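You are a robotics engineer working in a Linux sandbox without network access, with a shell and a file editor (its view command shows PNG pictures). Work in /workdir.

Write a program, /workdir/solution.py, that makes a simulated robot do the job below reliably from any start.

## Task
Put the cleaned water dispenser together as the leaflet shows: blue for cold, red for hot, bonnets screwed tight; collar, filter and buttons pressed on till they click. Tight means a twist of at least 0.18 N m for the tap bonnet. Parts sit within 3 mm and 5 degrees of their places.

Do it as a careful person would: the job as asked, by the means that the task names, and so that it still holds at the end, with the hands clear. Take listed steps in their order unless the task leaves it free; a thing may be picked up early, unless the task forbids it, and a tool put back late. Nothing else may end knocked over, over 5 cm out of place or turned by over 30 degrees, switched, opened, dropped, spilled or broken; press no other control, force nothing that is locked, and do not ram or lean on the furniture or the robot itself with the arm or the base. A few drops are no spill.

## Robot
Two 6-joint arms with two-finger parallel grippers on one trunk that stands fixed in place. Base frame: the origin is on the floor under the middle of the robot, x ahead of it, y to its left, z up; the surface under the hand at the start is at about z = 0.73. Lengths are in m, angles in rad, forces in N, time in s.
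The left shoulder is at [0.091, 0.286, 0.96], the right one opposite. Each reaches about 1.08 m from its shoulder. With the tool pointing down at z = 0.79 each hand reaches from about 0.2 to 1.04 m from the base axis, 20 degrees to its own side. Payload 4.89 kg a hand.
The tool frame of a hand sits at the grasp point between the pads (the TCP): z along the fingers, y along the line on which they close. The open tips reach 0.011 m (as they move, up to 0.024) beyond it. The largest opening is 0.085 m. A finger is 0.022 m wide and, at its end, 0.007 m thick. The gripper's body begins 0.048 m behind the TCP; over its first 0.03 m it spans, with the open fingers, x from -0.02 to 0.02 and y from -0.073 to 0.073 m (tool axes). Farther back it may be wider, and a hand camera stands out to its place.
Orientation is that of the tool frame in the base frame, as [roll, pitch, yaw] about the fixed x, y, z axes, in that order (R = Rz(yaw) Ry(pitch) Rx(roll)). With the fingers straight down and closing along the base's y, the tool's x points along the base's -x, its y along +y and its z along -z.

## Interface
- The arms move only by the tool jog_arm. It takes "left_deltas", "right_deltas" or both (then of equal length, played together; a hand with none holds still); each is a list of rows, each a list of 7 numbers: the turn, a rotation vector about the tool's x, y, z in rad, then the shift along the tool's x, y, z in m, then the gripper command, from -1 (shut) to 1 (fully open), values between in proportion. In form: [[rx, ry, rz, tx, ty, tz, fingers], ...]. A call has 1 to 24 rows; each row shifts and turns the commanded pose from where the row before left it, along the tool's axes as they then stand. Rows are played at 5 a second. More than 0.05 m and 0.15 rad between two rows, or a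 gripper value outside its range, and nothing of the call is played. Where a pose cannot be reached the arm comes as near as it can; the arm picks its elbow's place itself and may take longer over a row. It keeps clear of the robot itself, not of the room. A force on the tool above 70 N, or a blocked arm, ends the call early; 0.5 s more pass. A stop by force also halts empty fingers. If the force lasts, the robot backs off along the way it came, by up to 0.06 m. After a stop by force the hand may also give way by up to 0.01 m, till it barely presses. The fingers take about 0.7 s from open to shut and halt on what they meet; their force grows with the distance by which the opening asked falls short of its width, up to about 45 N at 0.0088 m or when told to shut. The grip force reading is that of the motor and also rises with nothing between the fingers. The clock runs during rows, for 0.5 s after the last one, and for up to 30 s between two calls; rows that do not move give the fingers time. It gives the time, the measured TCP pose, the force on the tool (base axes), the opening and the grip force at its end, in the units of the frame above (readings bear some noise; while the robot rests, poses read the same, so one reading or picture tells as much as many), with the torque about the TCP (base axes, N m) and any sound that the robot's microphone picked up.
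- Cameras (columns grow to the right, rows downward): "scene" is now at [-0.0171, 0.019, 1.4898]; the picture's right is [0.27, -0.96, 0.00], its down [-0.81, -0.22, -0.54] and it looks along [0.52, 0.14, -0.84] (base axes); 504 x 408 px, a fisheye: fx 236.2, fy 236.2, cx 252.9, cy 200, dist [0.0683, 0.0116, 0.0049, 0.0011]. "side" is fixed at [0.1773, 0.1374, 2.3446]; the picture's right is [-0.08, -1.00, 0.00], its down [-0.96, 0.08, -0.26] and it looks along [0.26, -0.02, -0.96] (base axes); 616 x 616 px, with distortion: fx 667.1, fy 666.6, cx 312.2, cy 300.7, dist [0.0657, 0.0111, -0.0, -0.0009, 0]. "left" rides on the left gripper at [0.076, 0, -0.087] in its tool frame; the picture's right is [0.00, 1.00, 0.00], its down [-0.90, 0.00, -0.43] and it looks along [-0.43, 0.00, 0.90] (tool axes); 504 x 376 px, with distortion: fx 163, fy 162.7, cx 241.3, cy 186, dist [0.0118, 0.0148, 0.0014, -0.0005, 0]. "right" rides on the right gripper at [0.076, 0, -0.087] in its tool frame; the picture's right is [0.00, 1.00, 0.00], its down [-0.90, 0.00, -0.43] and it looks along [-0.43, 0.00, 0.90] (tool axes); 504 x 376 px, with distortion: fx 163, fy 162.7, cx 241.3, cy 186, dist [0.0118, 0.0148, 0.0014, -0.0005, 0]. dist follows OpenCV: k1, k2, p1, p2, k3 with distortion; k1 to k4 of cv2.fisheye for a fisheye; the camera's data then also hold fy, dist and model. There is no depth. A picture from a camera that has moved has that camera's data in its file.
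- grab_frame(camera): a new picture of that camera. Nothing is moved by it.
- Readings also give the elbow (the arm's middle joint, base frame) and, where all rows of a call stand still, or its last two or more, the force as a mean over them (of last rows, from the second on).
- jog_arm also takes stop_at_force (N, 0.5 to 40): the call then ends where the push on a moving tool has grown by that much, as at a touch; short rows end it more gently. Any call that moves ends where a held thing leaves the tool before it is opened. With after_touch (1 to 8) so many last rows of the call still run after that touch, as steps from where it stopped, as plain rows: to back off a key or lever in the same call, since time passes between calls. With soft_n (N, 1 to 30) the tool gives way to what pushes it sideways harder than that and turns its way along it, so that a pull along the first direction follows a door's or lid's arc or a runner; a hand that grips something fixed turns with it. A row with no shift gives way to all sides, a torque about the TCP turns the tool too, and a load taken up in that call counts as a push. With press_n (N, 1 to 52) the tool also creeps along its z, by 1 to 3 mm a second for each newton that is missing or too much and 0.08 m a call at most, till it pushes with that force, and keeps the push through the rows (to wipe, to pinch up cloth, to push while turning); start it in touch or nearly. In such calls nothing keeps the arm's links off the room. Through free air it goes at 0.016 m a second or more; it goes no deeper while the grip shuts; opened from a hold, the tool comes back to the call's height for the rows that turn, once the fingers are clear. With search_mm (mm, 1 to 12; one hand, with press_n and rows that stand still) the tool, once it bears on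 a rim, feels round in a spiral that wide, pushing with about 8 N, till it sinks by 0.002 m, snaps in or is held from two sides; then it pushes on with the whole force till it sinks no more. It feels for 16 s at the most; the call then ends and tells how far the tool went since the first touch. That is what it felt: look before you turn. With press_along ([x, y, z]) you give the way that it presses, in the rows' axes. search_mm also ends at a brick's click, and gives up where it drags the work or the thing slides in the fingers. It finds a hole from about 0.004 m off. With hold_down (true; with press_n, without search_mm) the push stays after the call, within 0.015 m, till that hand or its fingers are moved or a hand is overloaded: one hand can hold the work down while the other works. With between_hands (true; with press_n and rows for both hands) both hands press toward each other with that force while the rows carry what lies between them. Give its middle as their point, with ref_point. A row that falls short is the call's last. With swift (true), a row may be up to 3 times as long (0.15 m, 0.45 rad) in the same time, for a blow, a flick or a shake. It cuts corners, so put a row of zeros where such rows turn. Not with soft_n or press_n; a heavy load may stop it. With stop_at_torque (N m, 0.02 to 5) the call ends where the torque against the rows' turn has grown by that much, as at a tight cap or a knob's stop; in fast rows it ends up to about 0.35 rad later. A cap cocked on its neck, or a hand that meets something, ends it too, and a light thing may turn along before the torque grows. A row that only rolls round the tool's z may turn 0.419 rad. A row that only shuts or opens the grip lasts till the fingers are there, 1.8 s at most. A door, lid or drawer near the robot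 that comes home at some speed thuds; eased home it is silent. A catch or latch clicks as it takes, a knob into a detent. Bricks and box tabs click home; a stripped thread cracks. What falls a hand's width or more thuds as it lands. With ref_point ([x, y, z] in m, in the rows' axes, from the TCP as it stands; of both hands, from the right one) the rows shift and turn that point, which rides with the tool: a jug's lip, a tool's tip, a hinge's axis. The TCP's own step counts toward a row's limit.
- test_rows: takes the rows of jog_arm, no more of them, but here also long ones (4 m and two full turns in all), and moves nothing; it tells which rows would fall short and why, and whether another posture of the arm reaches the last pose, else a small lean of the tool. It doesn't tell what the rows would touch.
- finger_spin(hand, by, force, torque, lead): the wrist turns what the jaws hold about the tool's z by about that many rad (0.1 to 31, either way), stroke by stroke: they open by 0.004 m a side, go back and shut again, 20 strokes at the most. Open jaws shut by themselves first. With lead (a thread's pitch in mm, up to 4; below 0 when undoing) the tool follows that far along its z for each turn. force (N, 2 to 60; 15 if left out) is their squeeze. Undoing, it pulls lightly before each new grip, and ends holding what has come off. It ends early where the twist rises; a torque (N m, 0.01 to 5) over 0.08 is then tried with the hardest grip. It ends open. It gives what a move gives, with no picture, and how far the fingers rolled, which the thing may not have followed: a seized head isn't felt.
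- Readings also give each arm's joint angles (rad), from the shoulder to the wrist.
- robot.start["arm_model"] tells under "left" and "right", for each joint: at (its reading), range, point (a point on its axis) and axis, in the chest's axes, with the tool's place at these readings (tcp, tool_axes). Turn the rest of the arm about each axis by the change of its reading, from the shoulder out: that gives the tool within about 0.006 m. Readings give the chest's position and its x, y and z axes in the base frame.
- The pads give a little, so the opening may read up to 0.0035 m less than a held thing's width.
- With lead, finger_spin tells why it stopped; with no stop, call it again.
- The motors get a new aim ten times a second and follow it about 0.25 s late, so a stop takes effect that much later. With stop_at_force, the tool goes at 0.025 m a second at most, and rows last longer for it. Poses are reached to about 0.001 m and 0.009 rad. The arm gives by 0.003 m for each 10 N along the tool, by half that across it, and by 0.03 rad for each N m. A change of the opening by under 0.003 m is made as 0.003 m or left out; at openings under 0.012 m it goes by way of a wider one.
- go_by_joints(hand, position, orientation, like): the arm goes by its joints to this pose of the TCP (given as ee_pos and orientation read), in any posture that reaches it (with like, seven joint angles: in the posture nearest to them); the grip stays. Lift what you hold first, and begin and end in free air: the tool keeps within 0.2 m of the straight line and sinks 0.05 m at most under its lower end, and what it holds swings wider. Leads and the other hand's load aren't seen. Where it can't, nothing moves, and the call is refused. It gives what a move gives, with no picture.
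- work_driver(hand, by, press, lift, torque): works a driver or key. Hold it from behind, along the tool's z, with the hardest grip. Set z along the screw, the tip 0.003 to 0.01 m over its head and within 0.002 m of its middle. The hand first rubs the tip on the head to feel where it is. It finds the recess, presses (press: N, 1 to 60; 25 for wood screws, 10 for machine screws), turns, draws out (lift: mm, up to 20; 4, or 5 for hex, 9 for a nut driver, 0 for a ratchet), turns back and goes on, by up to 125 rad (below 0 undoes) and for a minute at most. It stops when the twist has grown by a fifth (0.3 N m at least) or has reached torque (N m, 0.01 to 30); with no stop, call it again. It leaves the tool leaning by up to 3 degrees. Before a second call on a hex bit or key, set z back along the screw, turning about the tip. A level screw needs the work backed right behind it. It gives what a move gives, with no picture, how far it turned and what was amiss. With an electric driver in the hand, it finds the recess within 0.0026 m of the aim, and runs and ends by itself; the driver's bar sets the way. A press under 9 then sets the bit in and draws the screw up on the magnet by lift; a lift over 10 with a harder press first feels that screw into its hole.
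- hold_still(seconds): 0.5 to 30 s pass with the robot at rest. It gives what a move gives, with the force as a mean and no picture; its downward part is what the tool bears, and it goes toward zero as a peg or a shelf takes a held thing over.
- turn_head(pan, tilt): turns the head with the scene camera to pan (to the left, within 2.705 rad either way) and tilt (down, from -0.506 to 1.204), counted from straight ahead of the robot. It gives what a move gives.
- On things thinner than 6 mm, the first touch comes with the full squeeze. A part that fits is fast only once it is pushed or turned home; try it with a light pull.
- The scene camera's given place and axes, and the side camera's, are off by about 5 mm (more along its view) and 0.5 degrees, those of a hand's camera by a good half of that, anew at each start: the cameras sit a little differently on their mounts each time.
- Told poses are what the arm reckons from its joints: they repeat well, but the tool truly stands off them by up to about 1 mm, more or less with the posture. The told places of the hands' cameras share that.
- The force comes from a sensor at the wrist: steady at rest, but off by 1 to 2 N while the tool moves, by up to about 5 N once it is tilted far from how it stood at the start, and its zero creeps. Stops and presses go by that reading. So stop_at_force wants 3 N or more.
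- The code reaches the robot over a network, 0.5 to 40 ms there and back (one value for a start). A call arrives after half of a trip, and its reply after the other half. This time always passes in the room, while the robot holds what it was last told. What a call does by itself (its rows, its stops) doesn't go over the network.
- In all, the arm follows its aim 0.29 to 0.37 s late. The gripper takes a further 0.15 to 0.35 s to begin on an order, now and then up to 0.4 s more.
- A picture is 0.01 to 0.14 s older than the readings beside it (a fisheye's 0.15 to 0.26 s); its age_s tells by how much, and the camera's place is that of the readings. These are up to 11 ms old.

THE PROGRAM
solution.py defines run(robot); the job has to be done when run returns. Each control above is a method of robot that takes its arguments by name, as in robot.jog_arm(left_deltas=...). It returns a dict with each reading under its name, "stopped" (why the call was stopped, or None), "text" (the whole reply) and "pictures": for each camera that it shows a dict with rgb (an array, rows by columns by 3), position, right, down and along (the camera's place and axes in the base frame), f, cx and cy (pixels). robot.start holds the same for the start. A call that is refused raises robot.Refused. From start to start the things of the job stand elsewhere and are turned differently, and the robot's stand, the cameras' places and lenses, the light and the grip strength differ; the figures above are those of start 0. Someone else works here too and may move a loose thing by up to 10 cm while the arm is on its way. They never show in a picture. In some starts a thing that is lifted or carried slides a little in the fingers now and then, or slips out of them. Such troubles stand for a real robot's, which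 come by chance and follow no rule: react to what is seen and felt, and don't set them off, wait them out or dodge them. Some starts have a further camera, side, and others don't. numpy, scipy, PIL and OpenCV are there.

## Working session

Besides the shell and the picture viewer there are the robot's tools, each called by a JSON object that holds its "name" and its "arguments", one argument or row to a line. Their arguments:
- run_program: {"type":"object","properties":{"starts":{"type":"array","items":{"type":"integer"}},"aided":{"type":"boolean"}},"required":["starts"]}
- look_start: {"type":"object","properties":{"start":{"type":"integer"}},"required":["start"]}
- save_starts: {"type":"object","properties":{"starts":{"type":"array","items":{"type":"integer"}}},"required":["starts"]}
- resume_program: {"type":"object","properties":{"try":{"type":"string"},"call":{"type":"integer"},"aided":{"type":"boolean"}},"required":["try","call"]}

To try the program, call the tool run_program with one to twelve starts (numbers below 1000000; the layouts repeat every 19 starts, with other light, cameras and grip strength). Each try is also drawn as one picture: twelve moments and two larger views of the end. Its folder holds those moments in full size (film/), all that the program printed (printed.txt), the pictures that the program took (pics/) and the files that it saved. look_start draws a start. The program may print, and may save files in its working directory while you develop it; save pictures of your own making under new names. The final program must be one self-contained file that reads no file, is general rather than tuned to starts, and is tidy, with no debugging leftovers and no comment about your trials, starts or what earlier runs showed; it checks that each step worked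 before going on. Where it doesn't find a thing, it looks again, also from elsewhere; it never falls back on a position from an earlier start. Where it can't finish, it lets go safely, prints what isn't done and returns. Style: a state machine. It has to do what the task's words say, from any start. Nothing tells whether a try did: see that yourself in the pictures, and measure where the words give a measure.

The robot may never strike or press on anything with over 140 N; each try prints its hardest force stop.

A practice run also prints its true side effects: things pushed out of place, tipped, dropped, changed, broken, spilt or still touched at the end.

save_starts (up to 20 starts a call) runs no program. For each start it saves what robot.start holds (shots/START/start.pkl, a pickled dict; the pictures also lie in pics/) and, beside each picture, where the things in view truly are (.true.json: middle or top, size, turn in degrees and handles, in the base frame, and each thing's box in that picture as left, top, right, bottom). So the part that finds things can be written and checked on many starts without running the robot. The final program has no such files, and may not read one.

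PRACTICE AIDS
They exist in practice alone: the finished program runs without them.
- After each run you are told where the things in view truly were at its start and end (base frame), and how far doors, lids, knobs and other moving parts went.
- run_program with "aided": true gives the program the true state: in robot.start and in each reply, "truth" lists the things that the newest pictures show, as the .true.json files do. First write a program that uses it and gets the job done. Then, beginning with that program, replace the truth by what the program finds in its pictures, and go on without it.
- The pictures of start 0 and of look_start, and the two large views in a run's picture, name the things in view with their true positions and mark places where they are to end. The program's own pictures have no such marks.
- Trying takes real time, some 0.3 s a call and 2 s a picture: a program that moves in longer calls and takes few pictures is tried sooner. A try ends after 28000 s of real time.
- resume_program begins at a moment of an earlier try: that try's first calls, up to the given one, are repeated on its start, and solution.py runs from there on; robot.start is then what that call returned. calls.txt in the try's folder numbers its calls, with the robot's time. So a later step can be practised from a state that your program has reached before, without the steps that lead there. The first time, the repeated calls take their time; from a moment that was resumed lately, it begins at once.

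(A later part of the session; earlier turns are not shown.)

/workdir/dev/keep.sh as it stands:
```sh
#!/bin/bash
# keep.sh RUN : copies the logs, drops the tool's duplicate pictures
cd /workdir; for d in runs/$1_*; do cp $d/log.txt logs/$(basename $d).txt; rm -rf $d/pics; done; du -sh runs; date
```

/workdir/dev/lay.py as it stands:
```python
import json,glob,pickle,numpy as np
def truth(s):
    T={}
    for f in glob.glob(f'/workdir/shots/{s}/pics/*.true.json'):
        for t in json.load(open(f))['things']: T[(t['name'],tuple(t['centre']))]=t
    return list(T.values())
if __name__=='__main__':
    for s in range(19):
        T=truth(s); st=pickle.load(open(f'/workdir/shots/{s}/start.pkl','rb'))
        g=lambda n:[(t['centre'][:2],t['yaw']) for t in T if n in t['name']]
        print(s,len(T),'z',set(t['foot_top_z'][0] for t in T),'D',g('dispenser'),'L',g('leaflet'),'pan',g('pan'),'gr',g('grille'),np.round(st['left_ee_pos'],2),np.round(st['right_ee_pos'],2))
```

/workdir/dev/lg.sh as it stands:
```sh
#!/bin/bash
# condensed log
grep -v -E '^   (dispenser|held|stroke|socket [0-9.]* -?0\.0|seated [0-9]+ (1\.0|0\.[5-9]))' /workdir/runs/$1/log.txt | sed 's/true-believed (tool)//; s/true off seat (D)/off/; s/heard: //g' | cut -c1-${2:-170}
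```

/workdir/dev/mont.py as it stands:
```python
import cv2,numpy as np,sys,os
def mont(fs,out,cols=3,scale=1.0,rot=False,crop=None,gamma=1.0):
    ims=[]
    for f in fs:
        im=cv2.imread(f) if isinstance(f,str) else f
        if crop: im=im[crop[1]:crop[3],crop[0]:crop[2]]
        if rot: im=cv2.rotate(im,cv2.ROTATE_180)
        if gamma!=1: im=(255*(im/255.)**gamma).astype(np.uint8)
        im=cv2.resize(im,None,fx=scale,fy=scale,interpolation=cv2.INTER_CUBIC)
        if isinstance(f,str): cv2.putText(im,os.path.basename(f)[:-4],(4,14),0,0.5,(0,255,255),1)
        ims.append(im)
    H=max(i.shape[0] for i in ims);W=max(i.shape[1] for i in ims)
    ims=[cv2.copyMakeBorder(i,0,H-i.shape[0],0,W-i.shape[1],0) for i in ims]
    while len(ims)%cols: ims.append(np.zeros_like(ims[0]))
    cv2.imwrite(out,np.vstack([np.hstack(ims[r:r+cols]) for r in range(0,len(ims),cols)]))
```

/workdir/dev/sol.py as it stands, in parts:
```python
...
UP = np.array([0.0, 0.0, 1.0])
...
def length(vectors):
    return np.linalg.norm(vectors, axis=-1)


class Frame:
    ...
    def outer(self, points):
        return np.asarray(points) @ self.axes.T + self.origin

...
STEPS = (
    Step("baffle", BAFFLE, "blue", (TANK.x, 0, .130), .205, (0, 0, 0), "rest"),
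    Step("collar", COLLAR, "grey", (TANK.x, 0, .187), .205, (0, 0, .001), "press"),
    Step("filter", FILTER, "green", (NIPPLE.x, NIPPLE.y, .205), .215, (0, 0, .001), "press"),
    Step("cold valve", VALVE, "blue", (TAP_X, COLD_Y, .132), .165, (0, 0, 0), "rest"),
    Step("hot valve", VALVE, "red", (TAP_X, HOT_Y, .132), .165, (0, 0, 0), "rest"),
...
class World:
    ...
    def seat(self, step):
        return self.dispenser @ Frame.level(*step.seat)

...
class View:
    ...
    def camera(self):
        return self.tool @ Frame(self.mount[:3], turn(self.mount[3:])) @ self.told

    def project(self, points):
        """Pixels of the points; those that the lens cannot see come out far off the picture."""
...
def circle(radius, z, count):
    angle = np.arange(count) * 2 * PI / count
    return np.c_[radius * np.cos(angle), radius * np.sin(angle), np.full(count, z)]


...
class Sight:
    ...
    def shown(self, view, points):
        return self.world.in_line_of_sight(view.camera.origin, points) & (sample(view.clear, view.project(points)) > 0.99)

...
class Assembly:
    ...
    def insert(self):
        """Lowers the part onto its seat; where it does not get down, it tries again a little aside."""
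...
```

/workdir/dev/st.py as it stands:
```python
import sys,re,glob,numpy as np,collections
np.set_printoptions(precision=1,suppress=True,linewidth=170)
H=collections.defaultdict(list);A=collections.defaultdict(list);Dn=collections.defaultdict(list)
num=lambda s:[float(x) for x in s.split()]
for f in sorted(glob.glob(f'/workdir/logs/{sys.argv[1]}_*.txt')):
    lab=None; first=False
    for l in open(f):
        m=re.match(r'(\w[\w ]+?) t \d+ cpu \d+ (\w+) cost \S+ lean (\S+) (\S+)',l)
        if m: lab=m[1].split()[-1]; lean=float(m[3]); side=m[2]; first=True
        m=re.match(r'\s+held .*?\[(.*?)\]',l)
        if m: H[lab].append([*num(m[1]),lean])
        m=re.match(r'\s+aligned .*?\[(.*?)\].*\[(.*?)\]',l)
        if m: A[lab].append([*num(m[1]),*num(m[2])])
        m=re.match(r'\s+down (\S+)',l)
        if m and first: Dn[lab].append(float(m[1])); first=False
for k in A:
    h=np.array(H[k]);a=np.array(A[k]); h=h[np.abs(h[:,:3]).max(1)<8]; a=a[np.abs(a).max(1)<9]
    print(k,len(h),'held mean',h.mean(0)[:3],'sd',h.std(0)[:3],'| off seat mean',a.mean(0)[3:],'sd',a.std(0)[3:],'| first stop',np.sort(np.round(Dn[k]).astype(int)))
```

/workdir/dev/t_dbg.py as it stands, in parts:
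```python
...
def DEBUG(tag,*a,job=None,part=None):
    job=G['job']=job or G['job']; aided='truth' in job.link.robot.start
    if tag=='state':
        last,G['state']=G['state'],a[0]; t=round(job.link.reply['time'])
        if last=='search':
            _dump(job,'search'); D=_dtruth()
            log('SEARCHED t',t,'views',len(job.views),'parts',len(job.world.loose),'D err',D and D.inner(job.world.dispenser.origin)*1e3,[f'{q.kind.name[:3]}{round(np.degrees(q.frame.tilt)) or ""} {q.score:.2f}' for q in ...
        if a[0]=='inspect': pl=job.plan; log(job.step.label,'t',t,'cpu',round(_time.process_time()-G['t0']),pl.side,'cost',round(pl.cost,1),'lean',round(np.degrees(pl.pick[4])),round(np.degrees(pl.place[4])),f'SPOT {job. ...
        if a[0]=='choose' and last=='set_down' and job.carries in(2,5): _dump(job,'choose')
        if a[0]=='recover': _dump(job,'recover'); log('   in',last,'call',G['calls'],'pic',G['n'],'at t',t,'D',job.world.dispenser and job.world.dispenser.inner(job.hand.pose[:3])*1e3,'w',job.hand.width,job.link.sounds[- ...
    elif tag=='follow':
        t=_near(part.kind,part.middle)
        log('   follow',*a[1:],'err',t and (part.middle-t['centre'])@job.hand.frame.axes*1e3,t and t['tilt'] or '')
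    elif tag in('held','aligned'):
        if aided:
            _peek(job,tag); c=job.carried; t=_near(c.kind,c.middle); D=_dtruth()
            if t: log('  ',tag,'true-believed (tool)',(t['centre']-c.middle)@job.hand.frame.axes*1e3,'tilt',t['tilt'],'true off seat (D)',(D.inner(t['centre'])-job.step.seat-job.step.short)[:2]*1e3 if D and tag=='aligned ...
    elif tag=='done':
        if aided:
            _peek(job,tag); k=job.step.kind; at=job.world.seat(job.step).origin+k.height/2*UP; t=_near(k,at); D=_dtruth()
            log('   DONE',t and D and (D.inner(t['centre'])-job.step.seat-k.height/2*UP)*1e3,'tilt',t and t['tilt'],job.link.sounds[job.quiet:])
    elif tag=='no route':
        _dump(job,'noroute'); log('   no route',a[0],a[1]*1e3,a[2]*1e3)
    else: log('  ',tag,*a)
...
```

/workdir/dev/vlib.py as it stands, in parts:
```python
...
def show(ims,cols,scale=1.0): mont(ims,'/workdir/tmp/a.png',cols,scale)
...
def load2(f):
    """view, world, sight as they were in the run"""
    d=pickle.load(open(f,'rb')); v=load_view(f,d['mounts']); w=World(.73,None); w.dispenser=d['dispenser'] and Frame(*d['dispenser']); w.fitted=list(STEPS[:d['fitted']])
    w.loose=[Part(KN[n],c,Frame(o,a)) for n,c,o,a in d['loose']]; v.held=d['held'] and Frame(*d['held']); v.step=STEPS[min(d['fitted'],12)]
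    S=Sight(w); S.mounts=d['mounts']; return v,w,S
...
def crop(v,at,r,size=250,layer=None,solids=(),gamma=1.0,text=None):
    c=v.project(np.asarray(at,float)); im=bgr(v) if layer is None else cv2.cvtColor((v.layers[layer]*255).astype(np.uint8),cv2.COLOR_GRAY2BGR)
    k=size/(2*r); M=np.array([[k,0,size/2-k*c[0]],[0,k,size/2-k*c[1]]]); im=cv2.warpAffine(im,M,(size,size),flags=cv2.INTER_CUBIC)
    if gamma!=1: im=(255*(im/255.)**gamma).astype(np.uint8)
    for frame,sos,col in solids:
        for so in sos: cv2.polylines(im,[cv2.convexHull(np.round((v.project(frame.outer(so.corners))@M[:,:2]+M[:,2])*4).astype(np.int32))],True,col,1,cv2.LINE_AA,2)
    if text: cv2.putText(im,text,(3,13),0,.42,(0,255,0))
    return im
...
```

{"name": "run_program", "arguments": {
  "starts": [152,153,154,155,156,157,158,159,160,161,162,163],
  "aided": true
}}

```text
start 152: the program ran to its end; ended at 1452 s after 714 calls; force stops 0; side effects: none; picture: runs/026_start152/film.png
truly, at the start (base frame, m): tank baffle middle [0.589, 0.503, 0.756], turned -92.0 degrees; tap valve middle [0.462, -0.051, 0.759], turned -124.0 degrees; tap spring middle [0.688, 0.382, 0.742], turned 71.0 degrees; tap valve middle [0.48, 0.249, 0.759], turned 142.0 degrees; tap spring middle [0.615, 0.375, 0.742], turned 70.0 degrees; drip pan middle [0.427, 0.364, 0.742], turned -94.0 degrees; drip grille middle [0.54, -0.372, 0.741], turned 39.0 degrees; bottle collar middle [0.637, -0.22, 0.758], turned -178.0 degrees; air filter middle [0.676, -0.083, 0.743], turned -122.0 degrees; tap bonnet middle [0.784, -0.002, 0.74], turned 23.0 degrees; tap button middle [0.673, 0.274, 0.738], turned 87.0 degrees; tap bonnet middle [0.561, -0.059, 0.74], turned -161.0 degrees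; tap button middle [0.47, -0.174, 0.738], turned -146.0 degrees; desk water dispenser middle [0.57, 0.1, 0.837], turned -90.0 degrees
truly, at the end (base frame, m): tank baffle middle [0.616, 0.099, 0.886], turned -96.0 degrees; tap valve middle [0.468, 0.135, 0.891], turned -124.0 degrees; tap spring middle [0.467, 0.134, 0.888], turned 73.0 degrees; tap valve middle [0.469, 0.065, 0.891], turned 139.0 degrees; tap spring middle [0.468, 0.065, 0.888], turned 70.0 degrees; drip pan middle [0.469, 0.099, 0.746], turned 90.0 degrees; drip grille middle [0.468, 0.097, 0.76], turned 90.0 degrees; bottle collar middle [0.615, 0.099, 0.945], turned -176.0 degrees; air filter middle [0.543, 0.027, 0.948], turned -152.0 degrees; tap bonnet middle [0.468, 0.134, 0.895], turned 2.0 degrees; tap button middle [0.468, 0.135, 0.919], turned 131.0 degrees; tap bonnet middle [0.468, 0.064, 0.895], turned 159.0 degrees; tap button middle [0.469, 0.065, 0.919], turned -144.0 degrees
baffle: the part is no longer where it was
The dispenser is put together.

start 153: the program ran to its end; ended at 1579 s after 768 calls; force stops 0; side effects: none; picture: runs/026_start153/film.png
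truly, at the start (base frame, m): tank baffle middle [0.64, 0.402, 0.756], turned -85.0 degrees; tap valve middle [0.716, -0.095, 0.759], turned -179.0 degrees; tap spring middle [0.456, 0.172, 0.742], turned 43.0 degrees; tap valve middle [0.695, 0.291, 0.759], turned 50.0 degrees; tap spring middle [0.503, 0.309, 0.742], turned -146.0 degrees; drip pan middle [0.441, 0.432, 0.742], turned 77.0 degrees; drip grille middle [0.518, -0.363, 0.741], turned 90.0 degrees; bottle collar middle [0.725, -0.255, 0.758], turned -42.0 degrees; air filter middle [0.395, -0.225, 0.743], turned -59.0 degrees; tap bonnet middle [0.587, -0.225, 0.74], turned 149.0 degrees; tap button middle [0.39, 0.201, 0.738], turned -162.0 degrees; tap bonnet middle [0.448, -0.117, 0.74], turned -106.0 degrees; tap button middle [0.698, 0.205, 0.738], turned 22.0 degrees; leaflet middle [0.844, 0.389, 0.863], turned -85.0 degrees; desk water dispenser middle [0.57, 0.05, 0.837], turned -90.0 degrees
truly, at the end (base frame, m): tank baffle middle [0.618, 0.049, 0.886], turned -68.0 degrees; tap spring middle [0.47, 0.015, 0.888], turned -3.0 degrees; tap valve middle [0.469, 0.015, 0.891], turned 59.0 degrees; tap spring middle [0.47, 0.085, 0.888], turned -146.0 degrees; drip pan middle [0.471, 0.05, 0.746], turned -90.0 degrees; drip grille middle [0.47, 0.05, 0.76], turned 90.0 degrees; bottle collar middle [0.617, 0.05, 0.945], turned -45.0 degrees; air filter middle [0.545, -0.022, 0.948], turned -54.0 degrees; tap bonnet middle [0.47, 0.085, 0.895], turned 161.0 degrees; tap button middle [0.47, 0.084, 0.919], turned -162.0 degrees; tap bonnet middle [0.47, 0.015, 0.895], turned -89.0 degrees; tap button middle [0.469, 0.015, 0.919], turned -110.0 degrees
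baffle: the part is no longer where it was
baffle: it hangs askew in the tank
The dispenser is put together.

start 154: the program ran to its end; ended at 1431 s after 682 calls; force stops 0; side effects: none; picture: runs/026_start154/film.png
truly, at the start (base frame, m): tank baffle middle [0.51, 0.276, 0.756], turned 11.0 degrees; tap valve middle [0.599, -0.203, 0.759], turned -41.0 degrees; tap spring middle [0.285, 0.007, 0.742], turned 79.0 degrees; tap valve middle [0.445, 0.158, 0.759], turned -127.0 degrees; tap spring middle [0.337, 0.126, 0.742], turned 90.0 degrees; drip pan middle [0.361, 0.379, 0.742], turned -180.0 degrees; drip grille middle [0.366, -0.252, 0.741], turned -97.0 degrees; bottle collar middle [0.502, -0.328, 0.758], turned -99.0 degrees; air filter middle [0.268, -0.149, 0.743], turned -13.0 degrees; tap bonnet middle [0.453, -0.154, 0.74], turned 24.0 degrees; tap button middle [0.382, 0.167, 0.738], turned 48.0 degrees; tap bonnet middle [0.355, -0.365, 0.74], turned 23.0 degrees; tap button middle [0.345, -0.134, 0.738], turned 169.0 degrees; desk water dispenser middle [0.47, 0.0, 0.837], turned -90.0 degrees; leaflet middle [0.804, 0.27, 0.863], turned -85.0 degrees
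truly, at the end (base frame, m): tank baffle middle [0.516, 0.0, 0.886], turned 10.0 degrees; tap valve middle [0.367, 0.032, 0.891], turned -39.0 degrees; tap spring middle [0.367, 0.032, 0.888], turned -2.0 degrees; tap valve middle [0.369, -0.038, 0.891], turned -162.0 degrees; tap spring middle [0.37, -0.038, 0.888], turned 100.0 degrees; drip pan middle [0.369, -0.004, 0.746], turned 91.0 degrees; drip grille middle [0.37, -0.005, 0.76], turned 91.0 degrees; bottle collar middle [0.515, 0.0, 0.945], turned -101.0 degrees; air filter middle [0.445, -0.073, 0.948], turned -12.0 degrees; tap bonnet middle [0.369, -0.038, 0.895], turned -78.0 degrees; tap button middle [0.367, 0.032, 0.919], turned 50.0 degrees; tap bonnet middle [0.367, 0.032, 0.895], turned -1.0 degrees; tap button middle [0.369, -0.038, 0.919], turned -151.0 degrees
baffle: the part is no longer where it was
The dispenser is put together.

start 155: the program ran to its end; ended at 1564 s after 759 calls; force stops 0; side effects: none; picture: runs/026_start155/film.png
truly, at the start (base frame, m): tank baffle middle [0.709, -0.302, 0.756], turned 6.0 degrees; tap valve middle [0.704, -0.2, 0.759], turned -69.0 degrees; tap spring middle [0.888, -0.293, 0.742], turned 136.0 degrees; tap valve middle [0.647, -0.194, 0.759], turned 77.0 degrees; tap spring middle [0.946, -0.217, 0.742], turned -4.0 degrees; drip pan middle [0.841, -0.471, 0.742], turned 109.0 degrees; drip grille middle [0.887, 0.299, 0.741], turned -16.0 degrees; bottle collar middle [0.706, 0.318, 0.758], turned 168.0 degrees; air filter middle [0.643, 0.184, 0.743], turned -125.0 degrees; tap bonnet middle [0.905, 0.158, 0.74], turned -35.0 degrees; tap button middle [0.843, -0.237, 0.738], turned -111.0 degrees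; tap bonnet middle [0.806, 0.116, 0.74], turned -97.0 degrees; tap button middle [0.86, 0.081, 0.738], turned 117.0 degrees; leaflet middle [0.472, -0.341, 0.863], turned 102.0 degrees; desk water dispenser middle [0.78, -0.05, 0.837], turned 90.0 degrees; pack of surface wipes middle [0.4, 0.43, 0.756], turned 98.0 degrees
truly, at the end (base frame, m): tank baffle middle [0.732, -0.05, 0.886], turned 168.0 degrees; tap valve middle [0.88, -0.086, 0.891], turned 118.0 degrees; tap spring middle [0.881, -0.086, 0.888], turned 15.0 degrees; tap valve middle [0.88, -0.016, 0.891], turned -86.0 degrees; tap spring middle [0.88, -0.016, 0.888], turned -63.0 degrees; drip pan middle [0.879, -0.051, 0.746], turned -90.0 degrees; drip grille middle [0.879, -0.05, 0.76], turned 90.0 degrees; bottle collar middle [0.733, -0.05, 0.945], turned -4.0 degrees; air filter middle [0.805, 0.022, 0.948], turned 73.0 degrees; tap bonnet middle [0.88, -0.015, 0.895], turned 65.0 degrees; tap button middle [0.88, -0.086, 0.919], turned 59.0 degrees; tap bonnet middle [0.88, -0.085, 0.895], turned -25.0 degrees; tap button middle [0.88, -0.016, 0.919], turned -162.0 degrees; leaflet middle [0.472, -0.341, 0.863], turned 102.0 degrees
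The dispenser is put together.

start 156: the program ran to its end; ended at 1508 s after 754 calls; force stops 0; side effects: none; picture: runs/026_start156/film.png
truly, at the start (base frame, m): tank baffle middle [0.774, -0.162, 0.756], turned 42.0 degrees; tap valve middle [0.889, 0.44, 0.759], turned 113.0 degrees; tap spring middle [0.637, 0.004, 0.742], turned 97.0 degrees; tap valve middle [0.912, -0.16, 0.759], turned -158.0 degrees; tap spring middle [0.995, -0.044, 0.742], turned -156.0 degrees; drip pan middle [0.834, -0.331, 0.742], turned -175.0 degrees; drip grille middle [0.922, 0.292, 0.741], turned 88.0 degrees; bottle collar middle [0.663, 0.491, 0.758], turned -9.0 degrees; air filter middle [1.008, 0.142, 0.743], turned 34.0 degrees; tap bonnet middle [0.709, 0.241, 0.74], turned -129.0 degrees; tap button middle [0.948, -0.028, 0.738], turned -170.0 degrees; tap bonnet middle [0.745, 0.31, 0.74], turned -27.0 degrees; tap button middle [0.543, 0.285, 0.738], turned -26.0 degrees; leaflet middle [0.484, -0.243, 0.863], turned 85.0 degrees; desk water dispenser middle [0.83, 0.1, 0.837], turned 90.0 degrees; pack of surface wipes middle [0.45, 0.58, 0.756], turned 98.0 degrees
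truly, at the end (base frame, m): tank baffle middle [0.787, 0.103, 0.886], turned -150.0 degrees; tap valve middle [0.934, 0.066, 0.891], turned 18.0 degrees; tap valve middle [0.935, 0.137, 0.891], turned 165.0 degrees; tap spring middle [0.934, 0.137, 0.888], turned 174.0 degrees; drip pan middle [0.934, 0.101, 0.746], turned -91.0 degrees; drip grille middle [0.933, 0.099, 0.765], turned 90.0 degrees; bottle collar middle [0.787, 0.103, 0.945], turned -160.0 degrees; air filter middle [0.86, 0.174, 0.948], turned 136.0 degrees; tap bonnet middle [0.935, 0.136, 0.895], turned -68.0 degrees; tap button middle [0.934, 0.066, 0.919], turned -171.0 degrees; tap bonnet middle [0.934, 0.066, 0.895], turned 48.0 degrees; tap button middle [0.935, 0.137, 0.919], turned 129.0 degrees; leaflet middle [0.486, -0.245, 0.863], turned 85.0 degrees
The dispenser is put together.

start 157: the program ran to its end; ended at 1772 s after 896 calls; force stops 0; side effects: none; picture: runs/026_start157/film.png
truly, at the start (base frame, m): tank baffle middle [0.639, -0.42, 0.756], turned -153.0 degrees; tap valve middle [0.743, 0.238, 0.759], turned 63.0 degrees; tap spring middle [0.763, -0.336, 0.742], turned -177.0 degrees; tap valve middle [0.631, -0.327, 0.759], turned 97.0 degrees; tap spring middle [0.666, -0.558, 0.742], turned 77.0 degrees; drip pan middle [0.832, -0.474, 0.742], turned -121.0 degrees; drip grille middle [0.858, 0.15, 0.741], turned -139.0 degrees; bottle collar middle [0.62, 0.166, 0.758], turned 59.0 degrees; air filter middle [0.836, 0.038, 0.743], turned 124.0 degrees; tap bonnet middle [0.757, 0.31, 0.74], turned -113.0 degrees; tap button middle [0.763, -0.235, 0.738], turned -125.0 degrees; tap bonnet middle [0.575, 0.317, 0.74], turned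 -102.0 degrees; tap button middle [0.601, 0.025, 0.738], turned 93.0 degrees; leaflet middle [0.409, -0.428, 0.863], turned 84.0 degrees; desk water dispenser middle [0.73, -0.1, 0.837], turned 90.0 degrees
truly, at the end (base frame, m): tank baffle middle [0.691, -0.091, 0.886], turned -11.0 degrees; tap valve middle [0.835, -0.137, 0.891], turned -168.0 degrees; tap spring middle [0.835, -0.137, 0.888], turned -40.0 degrees; tap valve middle [0.84, -0.067, 0.891], turned -110.0 degrees; tap spring middle [0.841, -0.067, 0.888], turned -133.0 degrees; drip pan middle [0.837, -0.103, 0.746], turned 85.0 degrees; drip grille middle [0.837, -0.103, 0.76], turned -95.0 degrees; bottle collar middle [0.691, -0.091, 0.945], turned -114.0 degrees; air filter middle [0.769, -0.025, 0.948], turned -27.0 degrees; tap bonnet middle [0.841, -0.068, 0.895], turned -124.0 degrees; tap button middle [0.835, -0.137, 0.919], turned -86.0 degrees; tap bonnet middle [0.835, -0.137, 0.895], turned -83.0 degrees; tap button middle [0.84, -0.067, 0.919], turned -112.0 degrees; leaflet middle [0.409, -0.428, 0.863], turned 84.0 degrees
baffle: it hangs askew in the tank
cold spring: the part is no longer where it was
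cold spring: the part is no longer where it was
The dispenser is put together.

start 158: the program ran to its end; ended at 1875 s after 944 calls; force stops 0; side effects: none; picture: runs/026_start158/film.png
truly, at the start (base frame, m): tank baffle middle [0.611, 0.276, 0.756], turned -43.0 degrees; tap valve middle [0.669, -0.322, 0.759], turned -69.0 degrees; tap spring middle [0.717, 0.184, 0.742], turned -153.0 degrees; tap valve middle [0.419, 0.151, 0.759], turned -85.0 degrees; tap spring middle [0.645, 0.105, 0.742], turned 54.0 degrees; drip pan middle [0.494, 0.109, 0.742], turned -75.0 degrees; drip grille middle [0.561, -0.291, 0.741], turned -66.0 degrees; bottle collar middle [0.78, -0.466, 0.758], turned -87.0 degrees; air filter middle [0.403, -0.377, 0.743], turned -118.0 degrees; tap bonnet middle [0.748, -0.247, 0.74], turned -22.0 degrees; tap button middle [0.387, 0.013, 0.738], turned 53.0 degrees; tap bonnet middle [0.466, -0.237, 0.74], turned 142.0 degrees; tap button middle [0.365, -0.119, 0.738], turned 107.0 degrees; desk water dispenser middle [0.57, -0.1, 0.837], turned -90.0 degrees; leaflet middle [0.875, 0.186, 0.863], turned -89.0 degrees
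truly, at the end (base frame, m): tank baffle middle [0.617, -0.101, 0.886], turned -39.0 degrees; tap valve middle [0.469, -0.065, 0.891], turned -71.0 degrees; tap spring middle [0.469, -0.136, 0.888], turned -110.0 degrees; tap valve middle [0.47, -0.135, 0.891], turned -72.0 degrees; tap spring middle [0.469, -0.066, 0.888], turned 59.0 degrees; drip pan middle [0.471, -0.1, 0.746], turned -90.0 degrees; drip grille middle [0.471, -0.102, 0.76], turned -90.0 degrees; bottle collar middle [0.617, -0.1, 0.945], turned -89.0 degrees; air filter middle [0.545, -0.172, 0.948], turned -121.0 degrees; tap bonnet middle [0.47, -0.065, 0.895], turned -1.0 degrees; tap button middle [0.469, -0.065, 0.919], turned 167.0 degrees; tap bonnet middle [0.47, -0.135, 0.895], turned 160.0 degrees; tap button middle [0.47, -0.135, 0.919], turned 82.0 degrees
collar: it slipped out of the fingers
hot spring: it slipped out of the fingers
cold button: the part is no longer where it was
grille: it slipped out of the fingers
The dispenser is put together.

start 159: the program ran to its end; ended at 1500 s after 709 calls; force stops 0; side effects: none; picture: runs/026_start159/film.png
truly, at the start (base frame, m): tank baffle middle [0.66, 0.293, 0.756], turned 148.0 degrees; tap valve middle [0.426, 0.194, 0.759], turned 152.0 degrees; tap spring middle [0.576, 0.153, 0.742], turned -45.0 degrees; tap valve middle [0.529, 0.404, 0.759], turned 135.0 degrees; tap spring middle [0.441, 0.141, 0.742], turned -76.0 degrees; drip pan middle [0.506, 0.188, 0.742], turned -90.0 degrees; drip grille middle [0.433, -0.215, 0.741], turned 77.0 degrees; bottle collar middle [0.584, -0.24, 0.758], turned -155.0 degrees; tap bonnet middle [0.385, -0.02, 0.74], turned -36.0 degrees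; tap button middle [0.394, 0.101, 0.738], turned -153.0 degrees; tap bonnet middle [0.452, -0.419, 0.74], turned -37.0 degrees; tap button middle [0.661, 0.171, 0.738], turned -141.0 degrees; desk water dispenser middle [0.57, 0.0, 0.837], turned -90.0 degrees
truly, at the end (base frame, m): tank baffle middle [0.615, -0.001, 0.886], turned 142.0 degrees; tap valve middle [0.468, 0.037, 0.891], turned 146.0 degrees; tap spring middle [0.468, -0.032, 0.888], turned -2.0 degrees; tap valve middle [0.467, -0.033, 0.891], turned 140.0 degrees; tap spring middle [0.469, 0.037, 0.888], turned -73.0 degrees; drip pan middle [0.468, 0.001, 0.746], turned 90.0 degrees; drip grille middle [0.468, 0.002, 0.76], turned -91.0 degrees; bottle collar middle [0.615, 0.0, 0.945], turned -152.0 degrees; air filter middle [0.542, -0.071, 0.948], turned 75.0 degrees; tap bonnet middle [0.468, 0.037, 0.895], turned -58.0 degrees; tap button middle [0.468, 0.037, 0.919], turned -165.0 degrees; tap bonnet middle [0.467, -0.033, 0.895], turned -24.0 degrees; tap button middle [0.467, -0.033, 0.919], turned -106.0 degrees
The dispenser is put together.

start 160: the program ran to its end; ended at 1597 s after 748 calls; force stops 0; side effects: none; picture: runs/026_start160/film.png
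truly, at the start (base frame, m): tank baffle middle [0.635, 0.306, 0.756], turned -86.0 degrees; tap valve middle [0.586, -0.057, 0.759], turned 42.0 degrees; tap valve middle [0.545, 0.361, 0.759], turned 152.0 degrees; tap spring middle [0.497, 0.271, 0.742], turned 110.0 degrees; drip pan middle [0.442, 0.49, 0.742], turned -106.0 degrees; drip grille middle [0.418, -0.148, 0.741], turned -97.0 degrees; bottle collar middle [0.75, -0.183, 0.758], turned -91.0 degrees; air filter middle [0.561, -0.263, 0.743], turned 21.0 degrees; tap bonnet middle [0.593, -0.11, 0.74], turned 174.0 degrees; tap button middle [0.446, 0.281, 0.738], turned -171.0 degrees; tap bonnet middle [0.496, -0.197, 0.74], turned -40.0 degrees; tap button middle [0.417, -0.299, 0.738], turned 22.0 degrees; desk water dispenser middle [0.57, 0.1, 0.837], turned -90.0 degrees; leaflet middle [0.853, 0.488, 0.863], turned -79.0 degrees
truly, at the end (base frame, m): tank baffle middle [0.618, 0.1, 0.886], turned -81.0 degrees; tap valve middle [0.47, 0.136, 0.891], turned 14.0 degrees; tap valve middle [0.47, 0.065, 0.891], turned 159.0 degrees; tap spring middle [0.47, 0.135, 0.888], turned 111.0 degrees; drip pan middle [0.471, 0.1, 0.746], turned 90.0 degrees; drip grille middle [0.471, 0.1, 0.76], turned 90.0 degrees; bottle collar middle [0.617, 0.1, 0.945], turned -87.0 degrees; air filter middle [0.545, 0.028, 0.948], turned 21.0 degrees; tap bonnet middle [0.47, 0.135, 0.895], turned -171.0 degrees; tap button middle [0.47, 0.136, 0.919], turned -171.0 degrees; tap bonnet middle [0.47, 0.065, 0.895], turned -31.0 degrees; tap button middle [0.47, 0.065, 0.919], turned 20.0 degrees
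filter: the part is no longer where it was
The dispenser is put together.

start 161: the program ran to its end; ended at 1486 s after 679 calls; force stops 0; side effects: none; picture: runs/026_start161/film.png
truly, at the start (base frame, m): tank baffle middle [0.612, 0.352, 0.756], turned -122.0 degrees; tap valve middle [0.55, -0.278, 0.759], turned -152.0 degrees; tap spring middle [0.482, 0.49, 0.742], turned 16.0 degrees; tap valve middle [0.412, 0.52, 0.759], turned -43.0 degrees; tap spring middle [0.634, 0.244, 0.742], turned -126.0 degrees; drip pan middle [0.413, 0.329, 0.742], turned -80.0 degrees; drip grille middle [0.418, -0.162, 0.741], turned -90.0 degrees; bottle collar middle [0.673, -0.214, 0.758], turned -172.0 degrees; air filter middle [0.693, -0.08, 0.743], turned -175.0 degrees; tap bonnet middle [0.589, -0.072, 0.74], turned -175.0 degrees; tap button middle [0.511, 0.262, 0.738], turned -79.0 degrees; tap bonnet middle [0.479, -0.09, 0.74], turned 9.0 degrees; tap button middle [0.485, -0.18, 0.738], turned 176.0 degrees; desk water dispenser middle [0.57, 0.1, 0.837], turned -90.0 degrees; leaflet middle [0.832, 0.481, 0.863], turned -94.0 degrees
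truly, at the end (base frame, m): tank baffle middle [0.615, 0.098, 0.886], turned -126.0 degrees; tap valve middle [0.468, 0.135, 0.891], turned -163.0 degrees; tap spring middle [0.468, 0.135, 0.888], turned 11.0 degrees; tap valve middle [0.466, 0.065, 0.891], turned -56.0 degrees; tap spring middle [0.468, 0.065, 0.888], turned -73.0 degrees; drip pan middle [0.468, 0.1, 0.746], turned 89.0 degrees; drip grille middle [0.468, 0.101, 0.76], turned 89.0 degrees; bottle collar middle [0.614, 0.098, 0.945], turned -171.0 degrees; air filter middle [0.541, 0.027, 0.948], turned 148.0 degrees; tap bonnet middle [0.467, 0.065, 0.895], turned 152.0 degrees; tap button middle [0.468, 0.135, 0.919], turned -53.0 degrees; tap bonnet middle [0.468, 0.135, 0.895], turned 31.0 degrees; tap button middle [0.466, 0.065, 0.919], turned 177.0 degrees
The dispenser is put together.

start 162: the program ran to its end; ended at 1297 s after 626 calls; force stops 0; side effects: none; picture: runs/026_start162/film.png
truly, at the start (base frame, m): tank baffle middle [0.594, 0.197, 0.756], turned -67.0 degrees; tap valve middle [0.805, -0.177, 0.759], turned -30.0 degrees; tap spring middle [0.319, 0.311, 0.742], turned 68.0 degrees; tap valve middle [0.545, 0.104, 0.759], turned 106.0 degrees; tap spring middle [0.735, 0.052, 0.742], turned 155.0 degrees; drip pan middle [0.444, 0.165, 0.742], turned 128.0 degrees; drip grille middle [0.408, -0.258, 0.741], turned 95.0 degrees; bottle collar middle [0.619, -0.439, 0.758], turned 19.0 degrees; air filter middle [0.639, -0.207, 0.743], turned -34.0 degrees; tap bonnet middle [0.605, -0.282, 0.74], turned 2.0 degrees; tap button middle [0.398, 0.344, 0.738], turned -149.0 degrees; tap bonnet middle [0.456, -0.407, 0.74], turned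 -52.0 degrees; tap button middle [0.327, -0.131, 0.738], turned 21.0 degrees; desk water dispenser middle [0.52, -0.05, 0.837], turned -90.0 degrees; leaflet middle [0.838, 0.338, 0.863], turned -81.0 degrees
truly, at the end (base frame, m): tank baffle middle [0.567, -0.05, 0.886], turned -70.0 degrees; tap valve middle [0.42, -0.015, 0.891], turned -15.0 degrees; tap spring middle [0.421, -0.087, 0.888], turned 72.0 degrees; tap valve middle [0.42, -0.086, 0.891], turned 161.0 degrees; tap spring middle [0.42, -0.016, 0.888], turned -164.0 degrees; drip pan middle [0.42, -0.051, 0.746], turned 90.0 degrees; drip grille middle [0.421, -0.052, 0.76], turned -90.0 degrees; bottle collar middle [0.567, -0.05, 0.945], turned 22.0 degrees; air filter middle [0.495, -0.122, 0.948], turned -80.0 degrees; tap bonnet middle [0.42, -0.015, 0.895], turned 21.0 degrees; tap button middle [0.42, -0.015, 0.919], turned -150.0 degrees; tap bonnet middle [0.42, -0.085, 0.895], turned -35.0 degrees; tap button middle [0.42, -0.086, 0.919], turned 34.0 degrees
The dispenser is put together.

start 163: the program ran to its end; ended at 1327 s after 639 calls; force stops 0; side effects: none; picture: runs/026_start163/film.png
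truly, at the start (base frame, m): tank baffle middle [0.796, 0.451, 0.756], turned 16.0 degrees; tap valve middle [0.499, 0.194, 0.759], turned 97.0 degrees; tap valve middle [0.49, -0.058, 0.759], turned 106.0 degrees; tap spring middle [0.849, 0.039, 0.742], turned 65.0 degrees; drip pan middle [0.585, 0.477, 0.742], turned -33.0 degrees; drip grille middle [0.522, -0.245, 0.741], turned -109.0 degrees; bottle collar middle [0.821, -0.195, 0.758], turned 111.0 degrees; air filter middle [0.944, 0.025, 0.743], turned 46.0 degrees; tap bonnet middle [0.665, -0.317, 0.74], turned 174.0 degrees; tap bonnet middle [0.586, -0.066, 0.74], turned -146.0 degrees; tap button middle [0.504, -0.124, 0.738], turned -137.0 degrees; desk water dispenser middle [0.67, 0.1, 0.837], turned -90.0 degrees
truly, at the end (base frame, m): tank baffle middle [0.716, 0.1, 0.886], turned 21.0 degrees; tap valve middle [0.569, 0.134, 0.891], turned 103.0 degrees; tap valve middle [0.569, 0.064, 0.891], turned 101.0 degrees; drip pan middle [0.569, 0.1, 0.746], turned 90.0 degrees; drip grille middle [0.569, 0.1, 0.76], turned -90.0 degrees; bottle collar middle [0.715, 0.1, 0.945], turned 113.0 degrees; air filter middle [0.644, 0.028, 0.948], turned 147.0 degrees; tap bonnet middle [0.568, 0.134, 0.895], turned -164.0 degrees; tap button middle [0.569, 0.134, 0.919], turned 14.0 degrees; tap bonnet middle [0.569, 0.064, 0.895], turned -141.0 degrees; tap button middle [0.569, 0.064, 0.919], turned -128.0 degrees
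The dispenser is put together.
```

```bash
cd /workdir; dev/keep.sh 026; python dev/st.py 026; dev/lg.sh 026_start156 150 | tail -42
```

```text
526M	runs
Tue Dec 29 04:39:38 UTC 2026
baffle 14 held mean [-1.1  0.1  0. ] sd [0.6 0.6 0. ] | off seat mean [-1.   0.1] sd [0.8 1. ] | first stop [ 0  0  0  0  0  0  0  0  0  0 26 44 45 46]
collar 13 held mean [-1. -0.  0.] sd [0.7 0.4 0. ] | off seat mean [-0.3  0.2] sd [0.5 0.7] | first stop [0 0 0 0 0 0 1 1 1 1 1 5]
filter 12 held mean [-0.2 -0.2  0.2] sd [0.9 0.4 0.4] | off seat mean [-0.2  0. ] sd [0.9 0.8] | first stop [0 0 0 1 7 7 7 7 7 8 8 8]
valve 24 held mean [0.8 0.  0.1] sd [0.9 0.5 0.3] | off seat mean [0.7 0. ] sd [1. 1.] | first stop [-1  0  0  0  0  0  0  0  0  0  0  0  0 21 25 25 27 28 28 29 29 29 30 30]
spring 26 held mean [0.5 0.1 0.2] sd [1.1 0.4 0.4] | off seat mean [-0.1 -0.1] sd [1.2 0.9] | first stop [-1 -1 -1 -1 -1 -1 -1 -1  0  0  0  0  0  0  0  1  1  1  1  1  1 35 35 35]
bonnet 25 held mean [-0.4  0.1  0.1] sd [0.9 0.5 0.2] | off seat mean [-0.4  0.3] sd [1. 1.] | first stop [0 0 0 0 0 0 0 0 3 5 5 5 5 5 5 5 6 6 6 6 6 6 6 6]
button 24 held mean [0.2 0.1 0.1] sd [0.8 0.3 0.3] | off seat mean [-0.4 -0.1] sd [1.7 1.3] | first stop [0 0 0 0 6 6 6 6 7 7 7 7 7 7 7 7 7 7 8 8 8 8 8 8]
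pan 13 held mean [-1.  -0.1  1.5] sd [1.7 0.4 1.3] | off seat mean [-0.4  0.1] sd [0.6 3.3] | first stop [1 1 1 1 1 1 1 1 1 1 1 2]
grille 18 held mean [ 0.5 -0.   0.2] sd [0.9 0.5 1. ] | off seat mean [ 0.1 -0.2] sd [2.3 1.9] | first stop [0 0 0 0 1 1 1 1 1 1 3 5]
cold button t 1160 cpu 32 right cost 4.3 lean 30 30 
   follow [-1.7 -2.4  0. ] 25 1.0 err [-1.5  0.3 -0.9] 
   follow [0.2 0.3 0. ] 31 1.0 err [-1.3  0.2 -0.7] 
   aligned  [2.2 0.9 0.6] tilt 0 off [2.6 0.8]
   down 7.2 [ 0.2  0.9 -0.3]
   search stopped in row 5 (right hand): it sank and bears again, or is held from two sides; the commanded pose is now the measured one
   down 0.3 [-0.5  1.  -0.2]
   snap at 25
   DONE [0.6 0.8 0. ] tilt 0 ['snap']
hot button t 1235 cpu 34 left cost 1.2 lean 10 10 
   follow [-0.2 -0.4  0. ] 27 0.96 err [-0.7  0.8 -0.1] 
   socket 0.94 0.13
   follow [-0.4 -0.2  0. ] 33 0.94 err [-0.3  0.5 -0.1] 
   aligned  [ 0.1 -0.  -0.4] tilt 0 off [ 0.4 -0.2]
   down 7.0 [-1.2 -0.5  0.3]
   search stopped in row 5 (left hand): it sank and bears again, or is held from two sides; the commanded pose is now the measured one
   down 0.0 [-1.5 -0.1  3.9]
   snap at 35
   DONE [0.4 1.8 0. ] tilt 0 ['snap']
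drip pan t 1302 cpu 36 right cost 0.4 lean 0 0 SPOT pan [ 83.4 -33.2] tilt 0 -> [55. 25.] tilt 0 w 58
   follow [-0.8  0.9  0. ] 143 0.72 err [ 0.7  0.1 -0. ] 
   follow [-1.3 -0.2  0. ] 160 0.65 err [ 2. -0. -0.] 
drip pan t 1362 cpu 46 left cost 1.2 lean 55 55 
   follow [4.3 1.3 0. ] 91 0.98 err [-1.6 -0.4 -2.3] 
   follow [-0.9  0.1  0. ] 63 1.0 err [-1.2  0.1 -1.7] 
   aligned  [ 1.7 -0.3  1.5] tilt 0 off [ 1.1 -2.1]
   dipped [153.3  67.9  20.1] [ 1.7 -0.4 -0.5]
   rail [153.3  78.9  19.7] [ 0.9 -2.1 -0.8]
   down 1.3 [153.   78.1  11.3] [ 0.7 -1.  -0.4]
   slid [143.4   2.6   5.5] [ 1.8 -1.1 -1.6]
   DONE [0.  0.7 0. ] tilt 0 []
   seated [-1.2  1.5  0. ] 62 0.97
grille t 1414 cpu 47 left cost 1.8 lean 55 55 
   follow [0.4 1.4 0. ] 102 1.0 err [-0.4 -0.9 -1.5] 
   follow [-0.  -0.5  0. ] 115 1.0 err [-0.2 -0.9 -1.1] 
   aligned  [1.2 0.4 1.3] tilt 0 off [ 0.1 -2. ]
   down 1.0 [ 0.9 -1.1 -0.4]
   nudged (0, 1, 0) 0.0015 left False [-80. -40.]
   nudged (1, 0, 0) 0.005 left False [100.  65.]
   DONE [-1.  -1.3  4.5] tilt 4 []
   seated [-2.7 -0.6  0. ] 109 0.94
The dispenser is put together.
```

```bash
cd /workdir; grep -v -E '^   (stroke|socket|follow|coils|seated)' logs/026_start157.txt | sed 's/true-believed (tool)//; s/true off seat (D)/off/; s/heard: //g; s/the commanded pose.*//' | cut -c1-130 | head -120; echo ======; head -40 logs/026_start153.txt | cut -c1-130
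```

```text
   calibrated 0.83
   calibrated 0.84
SEARCHED t 109 views 18 parts 13 D err [-0.5  1.   0. ] ['col 0.93', 'pan 0.85', 'gri 0.83', 'baf 0.83', 'but 0.77', 'bon 0.73', '
baffle t 140 cpu 17 right cost 0.7 lean 0 0 
   held  [-1.8  0.3  0. ] tilt 0 off 
   dispenser [-0.3  0.6  0. ] 0.09 279 0.97
   aligned  [-1.2  0.3 -0.6] tilt 0 off [-2.  2.]
   down 44.9 [ 0.  -0.6  0. ]
   aside [2.5 0. ]
   down 45.6 [ 0.2 -0.7  1.2]
   aside [-2.5  0. ]
   down 11.9 [-0.2 -0.6 -0.1]
   search stopped in row 5 (right hand): it sank and bears again, or is held from two sides; 
   down 0.0 [ 0.1 -0.1  0.9]
   holes 0.54 0.71
baffle: it hangs askew in the tank
   in insert call 62 pic 24 at t 219 D [ -1.2  -3.9 191.5] w 0.0139 []
   dispenser [ 0.2 -0.4  0. ] -0.04 1495 0.84
SEARCHED t 304 views 12 parts 13 D err None ['col 0.93', 'pan 0.86', 'baf 0.78', 'but 0.78', 'gri 0.76', 'bon 0.74', 'but 0.71', '
baffle t 327 cpu 28 right cost 0.7 lean 0 0 
   held  [-1.9  0.2  0. ] tilt 0 off 
   dispenser [-0.2  0.3  0. ] 0.05 277 0.97
   aligned  [-1.2  0.1 -0.5] tilt 0 off [-2.  2.]
   down 45.5 [0.3 0.1 0.2]
   aside [2.5 0. ]
   down 46.6 [0.1 0.  1. ]
   aside [-2.5  0. ]
   down 0.1 [-0.1  0.1  1.6]
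   holes 0.54 0.77
   DONE [0. 1. 0.] tilt 0 []
   holes 0.91 0.98
collar t 402 cpu 30 left cost 0.1 lean 0 0 
   held  [-1.5 -0.2 -0. ] tilt 0 off 
   dispenser [ 1.4 -1.3  0. ] -0.19 238 0.84
   aligned  [-0.7  0.2 -0.8] tilt 1 off [0. 0.]
   down 0.2 [-0.4  0.2  3.2]
   snap at 25
   DONE [ 0.  0. -0.] tilt 0 ['snap']
filter t 460 cpu 31 left cost 0.4 lean 0 0 
   held  [-1.5 -0.  -0. ] tilt 0 off 
   dispenser [0.3 0.  0. ] 0.02 212 0.89
   aligned  [-1.4  0.5 -0.2] tilt 0 off [ 0. -1.]
   down 7.3 [ 0.1 -0.4  1.4]
   search stopped in row 5 (left hand): it sank and bears again, or is held from two sides; 
   down 0.5 [ 0.7 -1.   1.4]
   snap at 25
   DONE [ 0.  0. -0.] tilt 0 ['snap']
cold valve t 523 cpu 32 left cost 1.5 lean 20 20 
   held  [-0.3 -0.7 -0.1] tilt 0 off 
   dispenser [-0.1  0.   0. ] -0.01 104 0.84
   aligned  [0.7 0.1 0.2] tilt 0 off [ 1. -1.]
   down 28.5 [-0.4 -0.1  1.7]
   search None
   down -1.0 [6.9 1.  9.5]
   DONE [0. 0. 0.] tilt 0 []
hot valve t 589 cpu 33 right cost 0.2 lean 0 0 
   held  [-0.9 -0.2  0. ] tilt 0 off 
   dispenser [-2.1  0.7  0. ] 0.32 149 0.86
   aligned  [-0.7 -0.3 -0.2] tilt 1 off [-2.  2.]
   down 29.5 [ 1.2 -0.8  0.3]
   search stopped in row 5 (right hand): it sank and bears again, or is held from two sides; 
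   down -0.1 [-0.1 -0.4  4.7]
   DONE [0. 0. 0.] tilt 0 []
cold spring t 634 cpu 35 right cost 0.6 lean 0 0 
cold spring: the part is no longer where it was
   in inspect call 210 pic 73 at t 635 D [  76.  -236.1   76.5] w 0.0281 ['snap']
   dispenser [ 0.5 -0.1  0. ] -0.07 1137 0.79
SEARCHED t 702 views 12 parts 8 D err None ['pan 0.87', 'but 0.76', 'bon 0.74', 'gri 0.73', 'but 0.69', 'bon 0.68', 'spr 0.44', 's
cold spring t 722 cpu 41 right cost 0.6 lean 0 0 
cold spring: the part is no longer where it was
   in inspect call 236 pic 86 at t 723 D [  76.5 -236.3   76. ] w 0.0283 ['snap']
   dispenser [ 0.3 -0.1  0. ] -0.04 1259 0.79
SEARCHED t 788 views 12 parts 8 D err [-0.6  0.8  0. ] ['pan 0.85', 'but 0.77', 'gri 0.75', 'bon 0.74', 'bon 0.68', 'but 0.67', 's
cold spring t 809 cpu 47 right cost 0.6 lean 0 0 
   held  [-0.3  0.1 -0. ] tilt 0 off 
   dispenser [-0.2  0.4  0. ] 0.04 127 0.8
   aligned  [0.7 0.3 0.1] tilt 0 off [-1.  1.]
   down -1.1 [-0.4 -0.7  0.6]
   DONE [0. 1. 0.] tilt 0 []
hot spring t 858 cpu 48 right cost 1.0 lean 10 10 
   held  [ 1.  -0.4  0.2] tilt 0 off 
   dispenser [-0.4  0.   0. ] -0.01 146 0.86
   aligned  [1.2 0.3 0. ] tilt 1 off [0. 1.]
   down 0.8 [0.2 0.1 1.1]
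   DONE [0. 1. 0.] tilt 0 []
cold bonnet t 910 cpu 49 right cost 2.4 lean 0 0 
   held  [-2.   0.3  0. ] tilt 0 off 
   dispenser [ 0.4 -0.4  0. ] -0.05 129 0.8
   aligned  [-1.9 -0.   0.1] tilt 0 off [1. 2.]
   down 5.8 [0.4 0.2 1.8]
   search stopped in row 5 (right hand): it sank and bears again, or is held from two sides; 
   down 0.0 [-0.5 -0.4  4.8]
   tight 0.32 after 22.7 stroke 1.9
   DONE [-0.4  0.7  0.5] tilt 0 []
   dispenser [2.2 2.1 0. ] -0.49 127 0.87
hot bonnet t 1135 cpu 51 left cost 4.3 lean -10 -10 
   held  [-2.5  0.1  0.4] tilt 0 off 
   dispenser [0.3 0.2 0. ] -0.01 96 0.67
   aligned  [-1.9 -0.4 -0. ] tilt 1 off [0.4 1.8]
   down 4.8 [-0.7 -0.9  0.6]
   search None
   down -0.2 [-0.3 -0.7  1.8]
   tight 0.55 after 19.4 stroke 1.0
   DONE [ 0.9 -0.9  0.5] tilt 0 []
   dispenser [6.6 5.7 0. ] -3.49 185 0.66
cold button t 1402 cpu 54 right cost 2.3 lean -20 -20 
   held  [ 0.8 -0.4 -0.3] tilt 0 off 
   dispenser [-0.1  0.7  0. ] -0.02 151 0.74
   aligned  [ 0.5 -0.3 -0.3] tilt 0 off [0.6 0.9]
   down 6.9 [-0.1 -0.4  1.9]
   search stopped in row 5 (right hand): it sank and bears again, or is held from two sides; 
   down 0.0 [-0.7 -0.4  5.7]
   snap at 25
   DONE [-0.2 -1.1  0. ] tilt 0 ['snap']
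   dispenser [-1.7  0.   0. ] -0.61 111 0.87
hot button t 1476 cpu 56 right cost 3.2 lean -30 -30 
   held  [-0.8  0.3  0.5] tilt 0 off 
   dispenser [0.9 0.  0. ] -0.01 80 0.94
   aligned  [-0.9 -0.3  0.3] tilt 1 off [-0.3  1. ]
   down 6.2 [-0.4 -0.3  1.8]
======
   calibrated 0.83
   calibrated 0.77
SEARCHED t 110 views 18 parts 13 D err [-1.   1.1  0. ] ['pan 0.85', 'gri 0.80', 'fil 0.77', 'baf 0.76', 'but 0.74', 'col 0.68', '
baffle t 133 cpu 17 left cost 0.7 lean 0 0 
   follow [0. 0. 0.] 71 0.0 err [-33.6 -91.4  -0.5] 
baffle: the part is no longer where it was
   in inspect call 31 pic 19 at t 134 D [ -22.3 -351.8  102.1] w 0.0276 []
   dispenser [ 0.1 -0.   0. ] 0.04 2214 0.84
SEARCHED t 200 views 12 parts 13 D err [-1.   1.1  0. ] ['pan 0.87', 'but 0.83', 'bon 0.81', 'fil 0.77', 'gri 0.77', 'baf 0.76', '
baffle t 222 cpu 26 left cost 0.7 lean 0 0 
   follow [-1.3  2.8  0. ] 74 1.0 err [ 1.  -0.2  0. ] 
   follow [-0.   0.4  0. ] 79 1.0 err [ 1.1  0.1 -0. ] 
   held true-believed (tool) [-1.1 -0.7  0. ] tilt 1 true off seat (D) 
   dispenser [ 0.1 -0.3  0. ] -0.02 291 0.97
   aligned true-believed (tool) [-0.8 -0.1 -0.3] tilt 1 true off seat (D) [-2.  1.]
   down 43.6 [-0.6  0.5 -0.7]
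   aside [2.5 0. ]
   down 45.1 [-0.6  0.1  0. ]
   aside [-2.5  0. ]
   down -0.2 [-0.2  0.3  0.6]
   holes 0.54 0.69
baffle: it hangs askew in the tank
   in insert call 78 pic 37 at t 280 D [  0.2   0.1 191.5] w 0.0136 []
   dispenser [0.1 0.4 0. ] 0.02 2208 0.85
SEARCHED t 365 views 12 parts 13 D err [-0.8  1.2  0. ] ['pan 0.90', 'but 0.86', 'fil 0.83', 'bon 0.81', 'but 0.76', 'gri 0.75', '
baffle t 387 cpu 37 left cost 1.2 lean 0 0 
   follow [-2.2  2.7  0. ] 75 1.0 err [ 0.8 -0.1 -0. ] 
   follow [-0.1  0.3  0. ] 77 1.0 err [0.9 0.2 0. ] 
   held true-believed (tool) [-0.9  0.6 -0. ] tilt 0 true off seat (D) 
   dispenser [ 0.1 -0.4  0. ] -0.02 290 0.97
   aligned true-believed (tool) [-0.4  0.7 -0.4] tilt 0 true off seat (D) [-1.  0.]
   down -0.3 [-0.2  0.1  0.6]
   holes 0.57 0.82
   DONE [-1.  1.  0.] tilt 0 []
   holes 1.0 0.95
collar t 448 cpu 38 right cost 0.1 lean 0 0 
   follow [-0.8 -3.7  0. ] 97 1.0 err [0.4 0.2 0. ] 
   follow [-0.2  0.1  0. ] 104 1.0 err [ 0.6  0.3 -0. ] 
   held true-believed (tool) [-0.6  0.3 -0. ] tilt 0 true off seat (D) 
   dispenser [ 1.  -0.5  0. ] -0.08 238 0.95
```

```bash
cd /workdir/dev; export OMP_NUM_THREADS=1 OPENBLAS_NUM_THREADS=1; grep -h holes ../logs/026*.txt | tr -s ' ' | tr '\n' ';'; cat > /workdir/tmp/b1.py <<'E'
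import sys; sys.path.insert(0,'/workdir/dev')
from vlib import *
ims=[]
for f in sorted(glob.glob('/workdir/runs/026_*/*_insert_baffle.pkl'))[:12]:
    v,w,S=load2(f); s=w.seat(STEPS[0]); at=s.origin+.034*UP
    r=length(v.project(at)-v.project(at+v.camera.axes[:,0]*.065))
    im=crop(v,at,r,330,text=f[18:30],gamma=.6)
    ring=s.outer(circle(.0385,.034,192)); sh=ndimage.minimum_filter1d(S.shown(v,ring),13,mode='wrap'); k=330/(2*r)
    for p,o in zip((v.project(ring)-v.project(at))*k+165,sh): cv2.circle(im,tuple(int(x) for x in p),0,(0,255,0) if o else (0,0,255),-1)
    ims.append(im)
show(ims,4)
E
python /workdir/tmp/b1.py
```

```text
 holes 0.54 0.95; holes 0.81 0.97; holes 0.54 0.69; holes 0.57 0.82; holes 1.0 0.95; holes 0.56 0.95; holes 1.0 0.98; holes 0.56 0.78; holes 1.0 0.97; holes 0.52 0.95; holes 0.66 0.96; holes 0.54 0.71; holes 0.54 0.77; holes 0.91 0.98; holes 0.54 0.93; holes 0.83 0.96; holes 0.54 0.85; holes 0.82 0.97; holes 0.56 0.87; holes 1.0 0.95; holes 0.55 0.92; holes 0.83 0.97; holes 0.57 0.79; holes 1.0 0.98; holes 0.54 0.95; holes 0.82 0.95;
```

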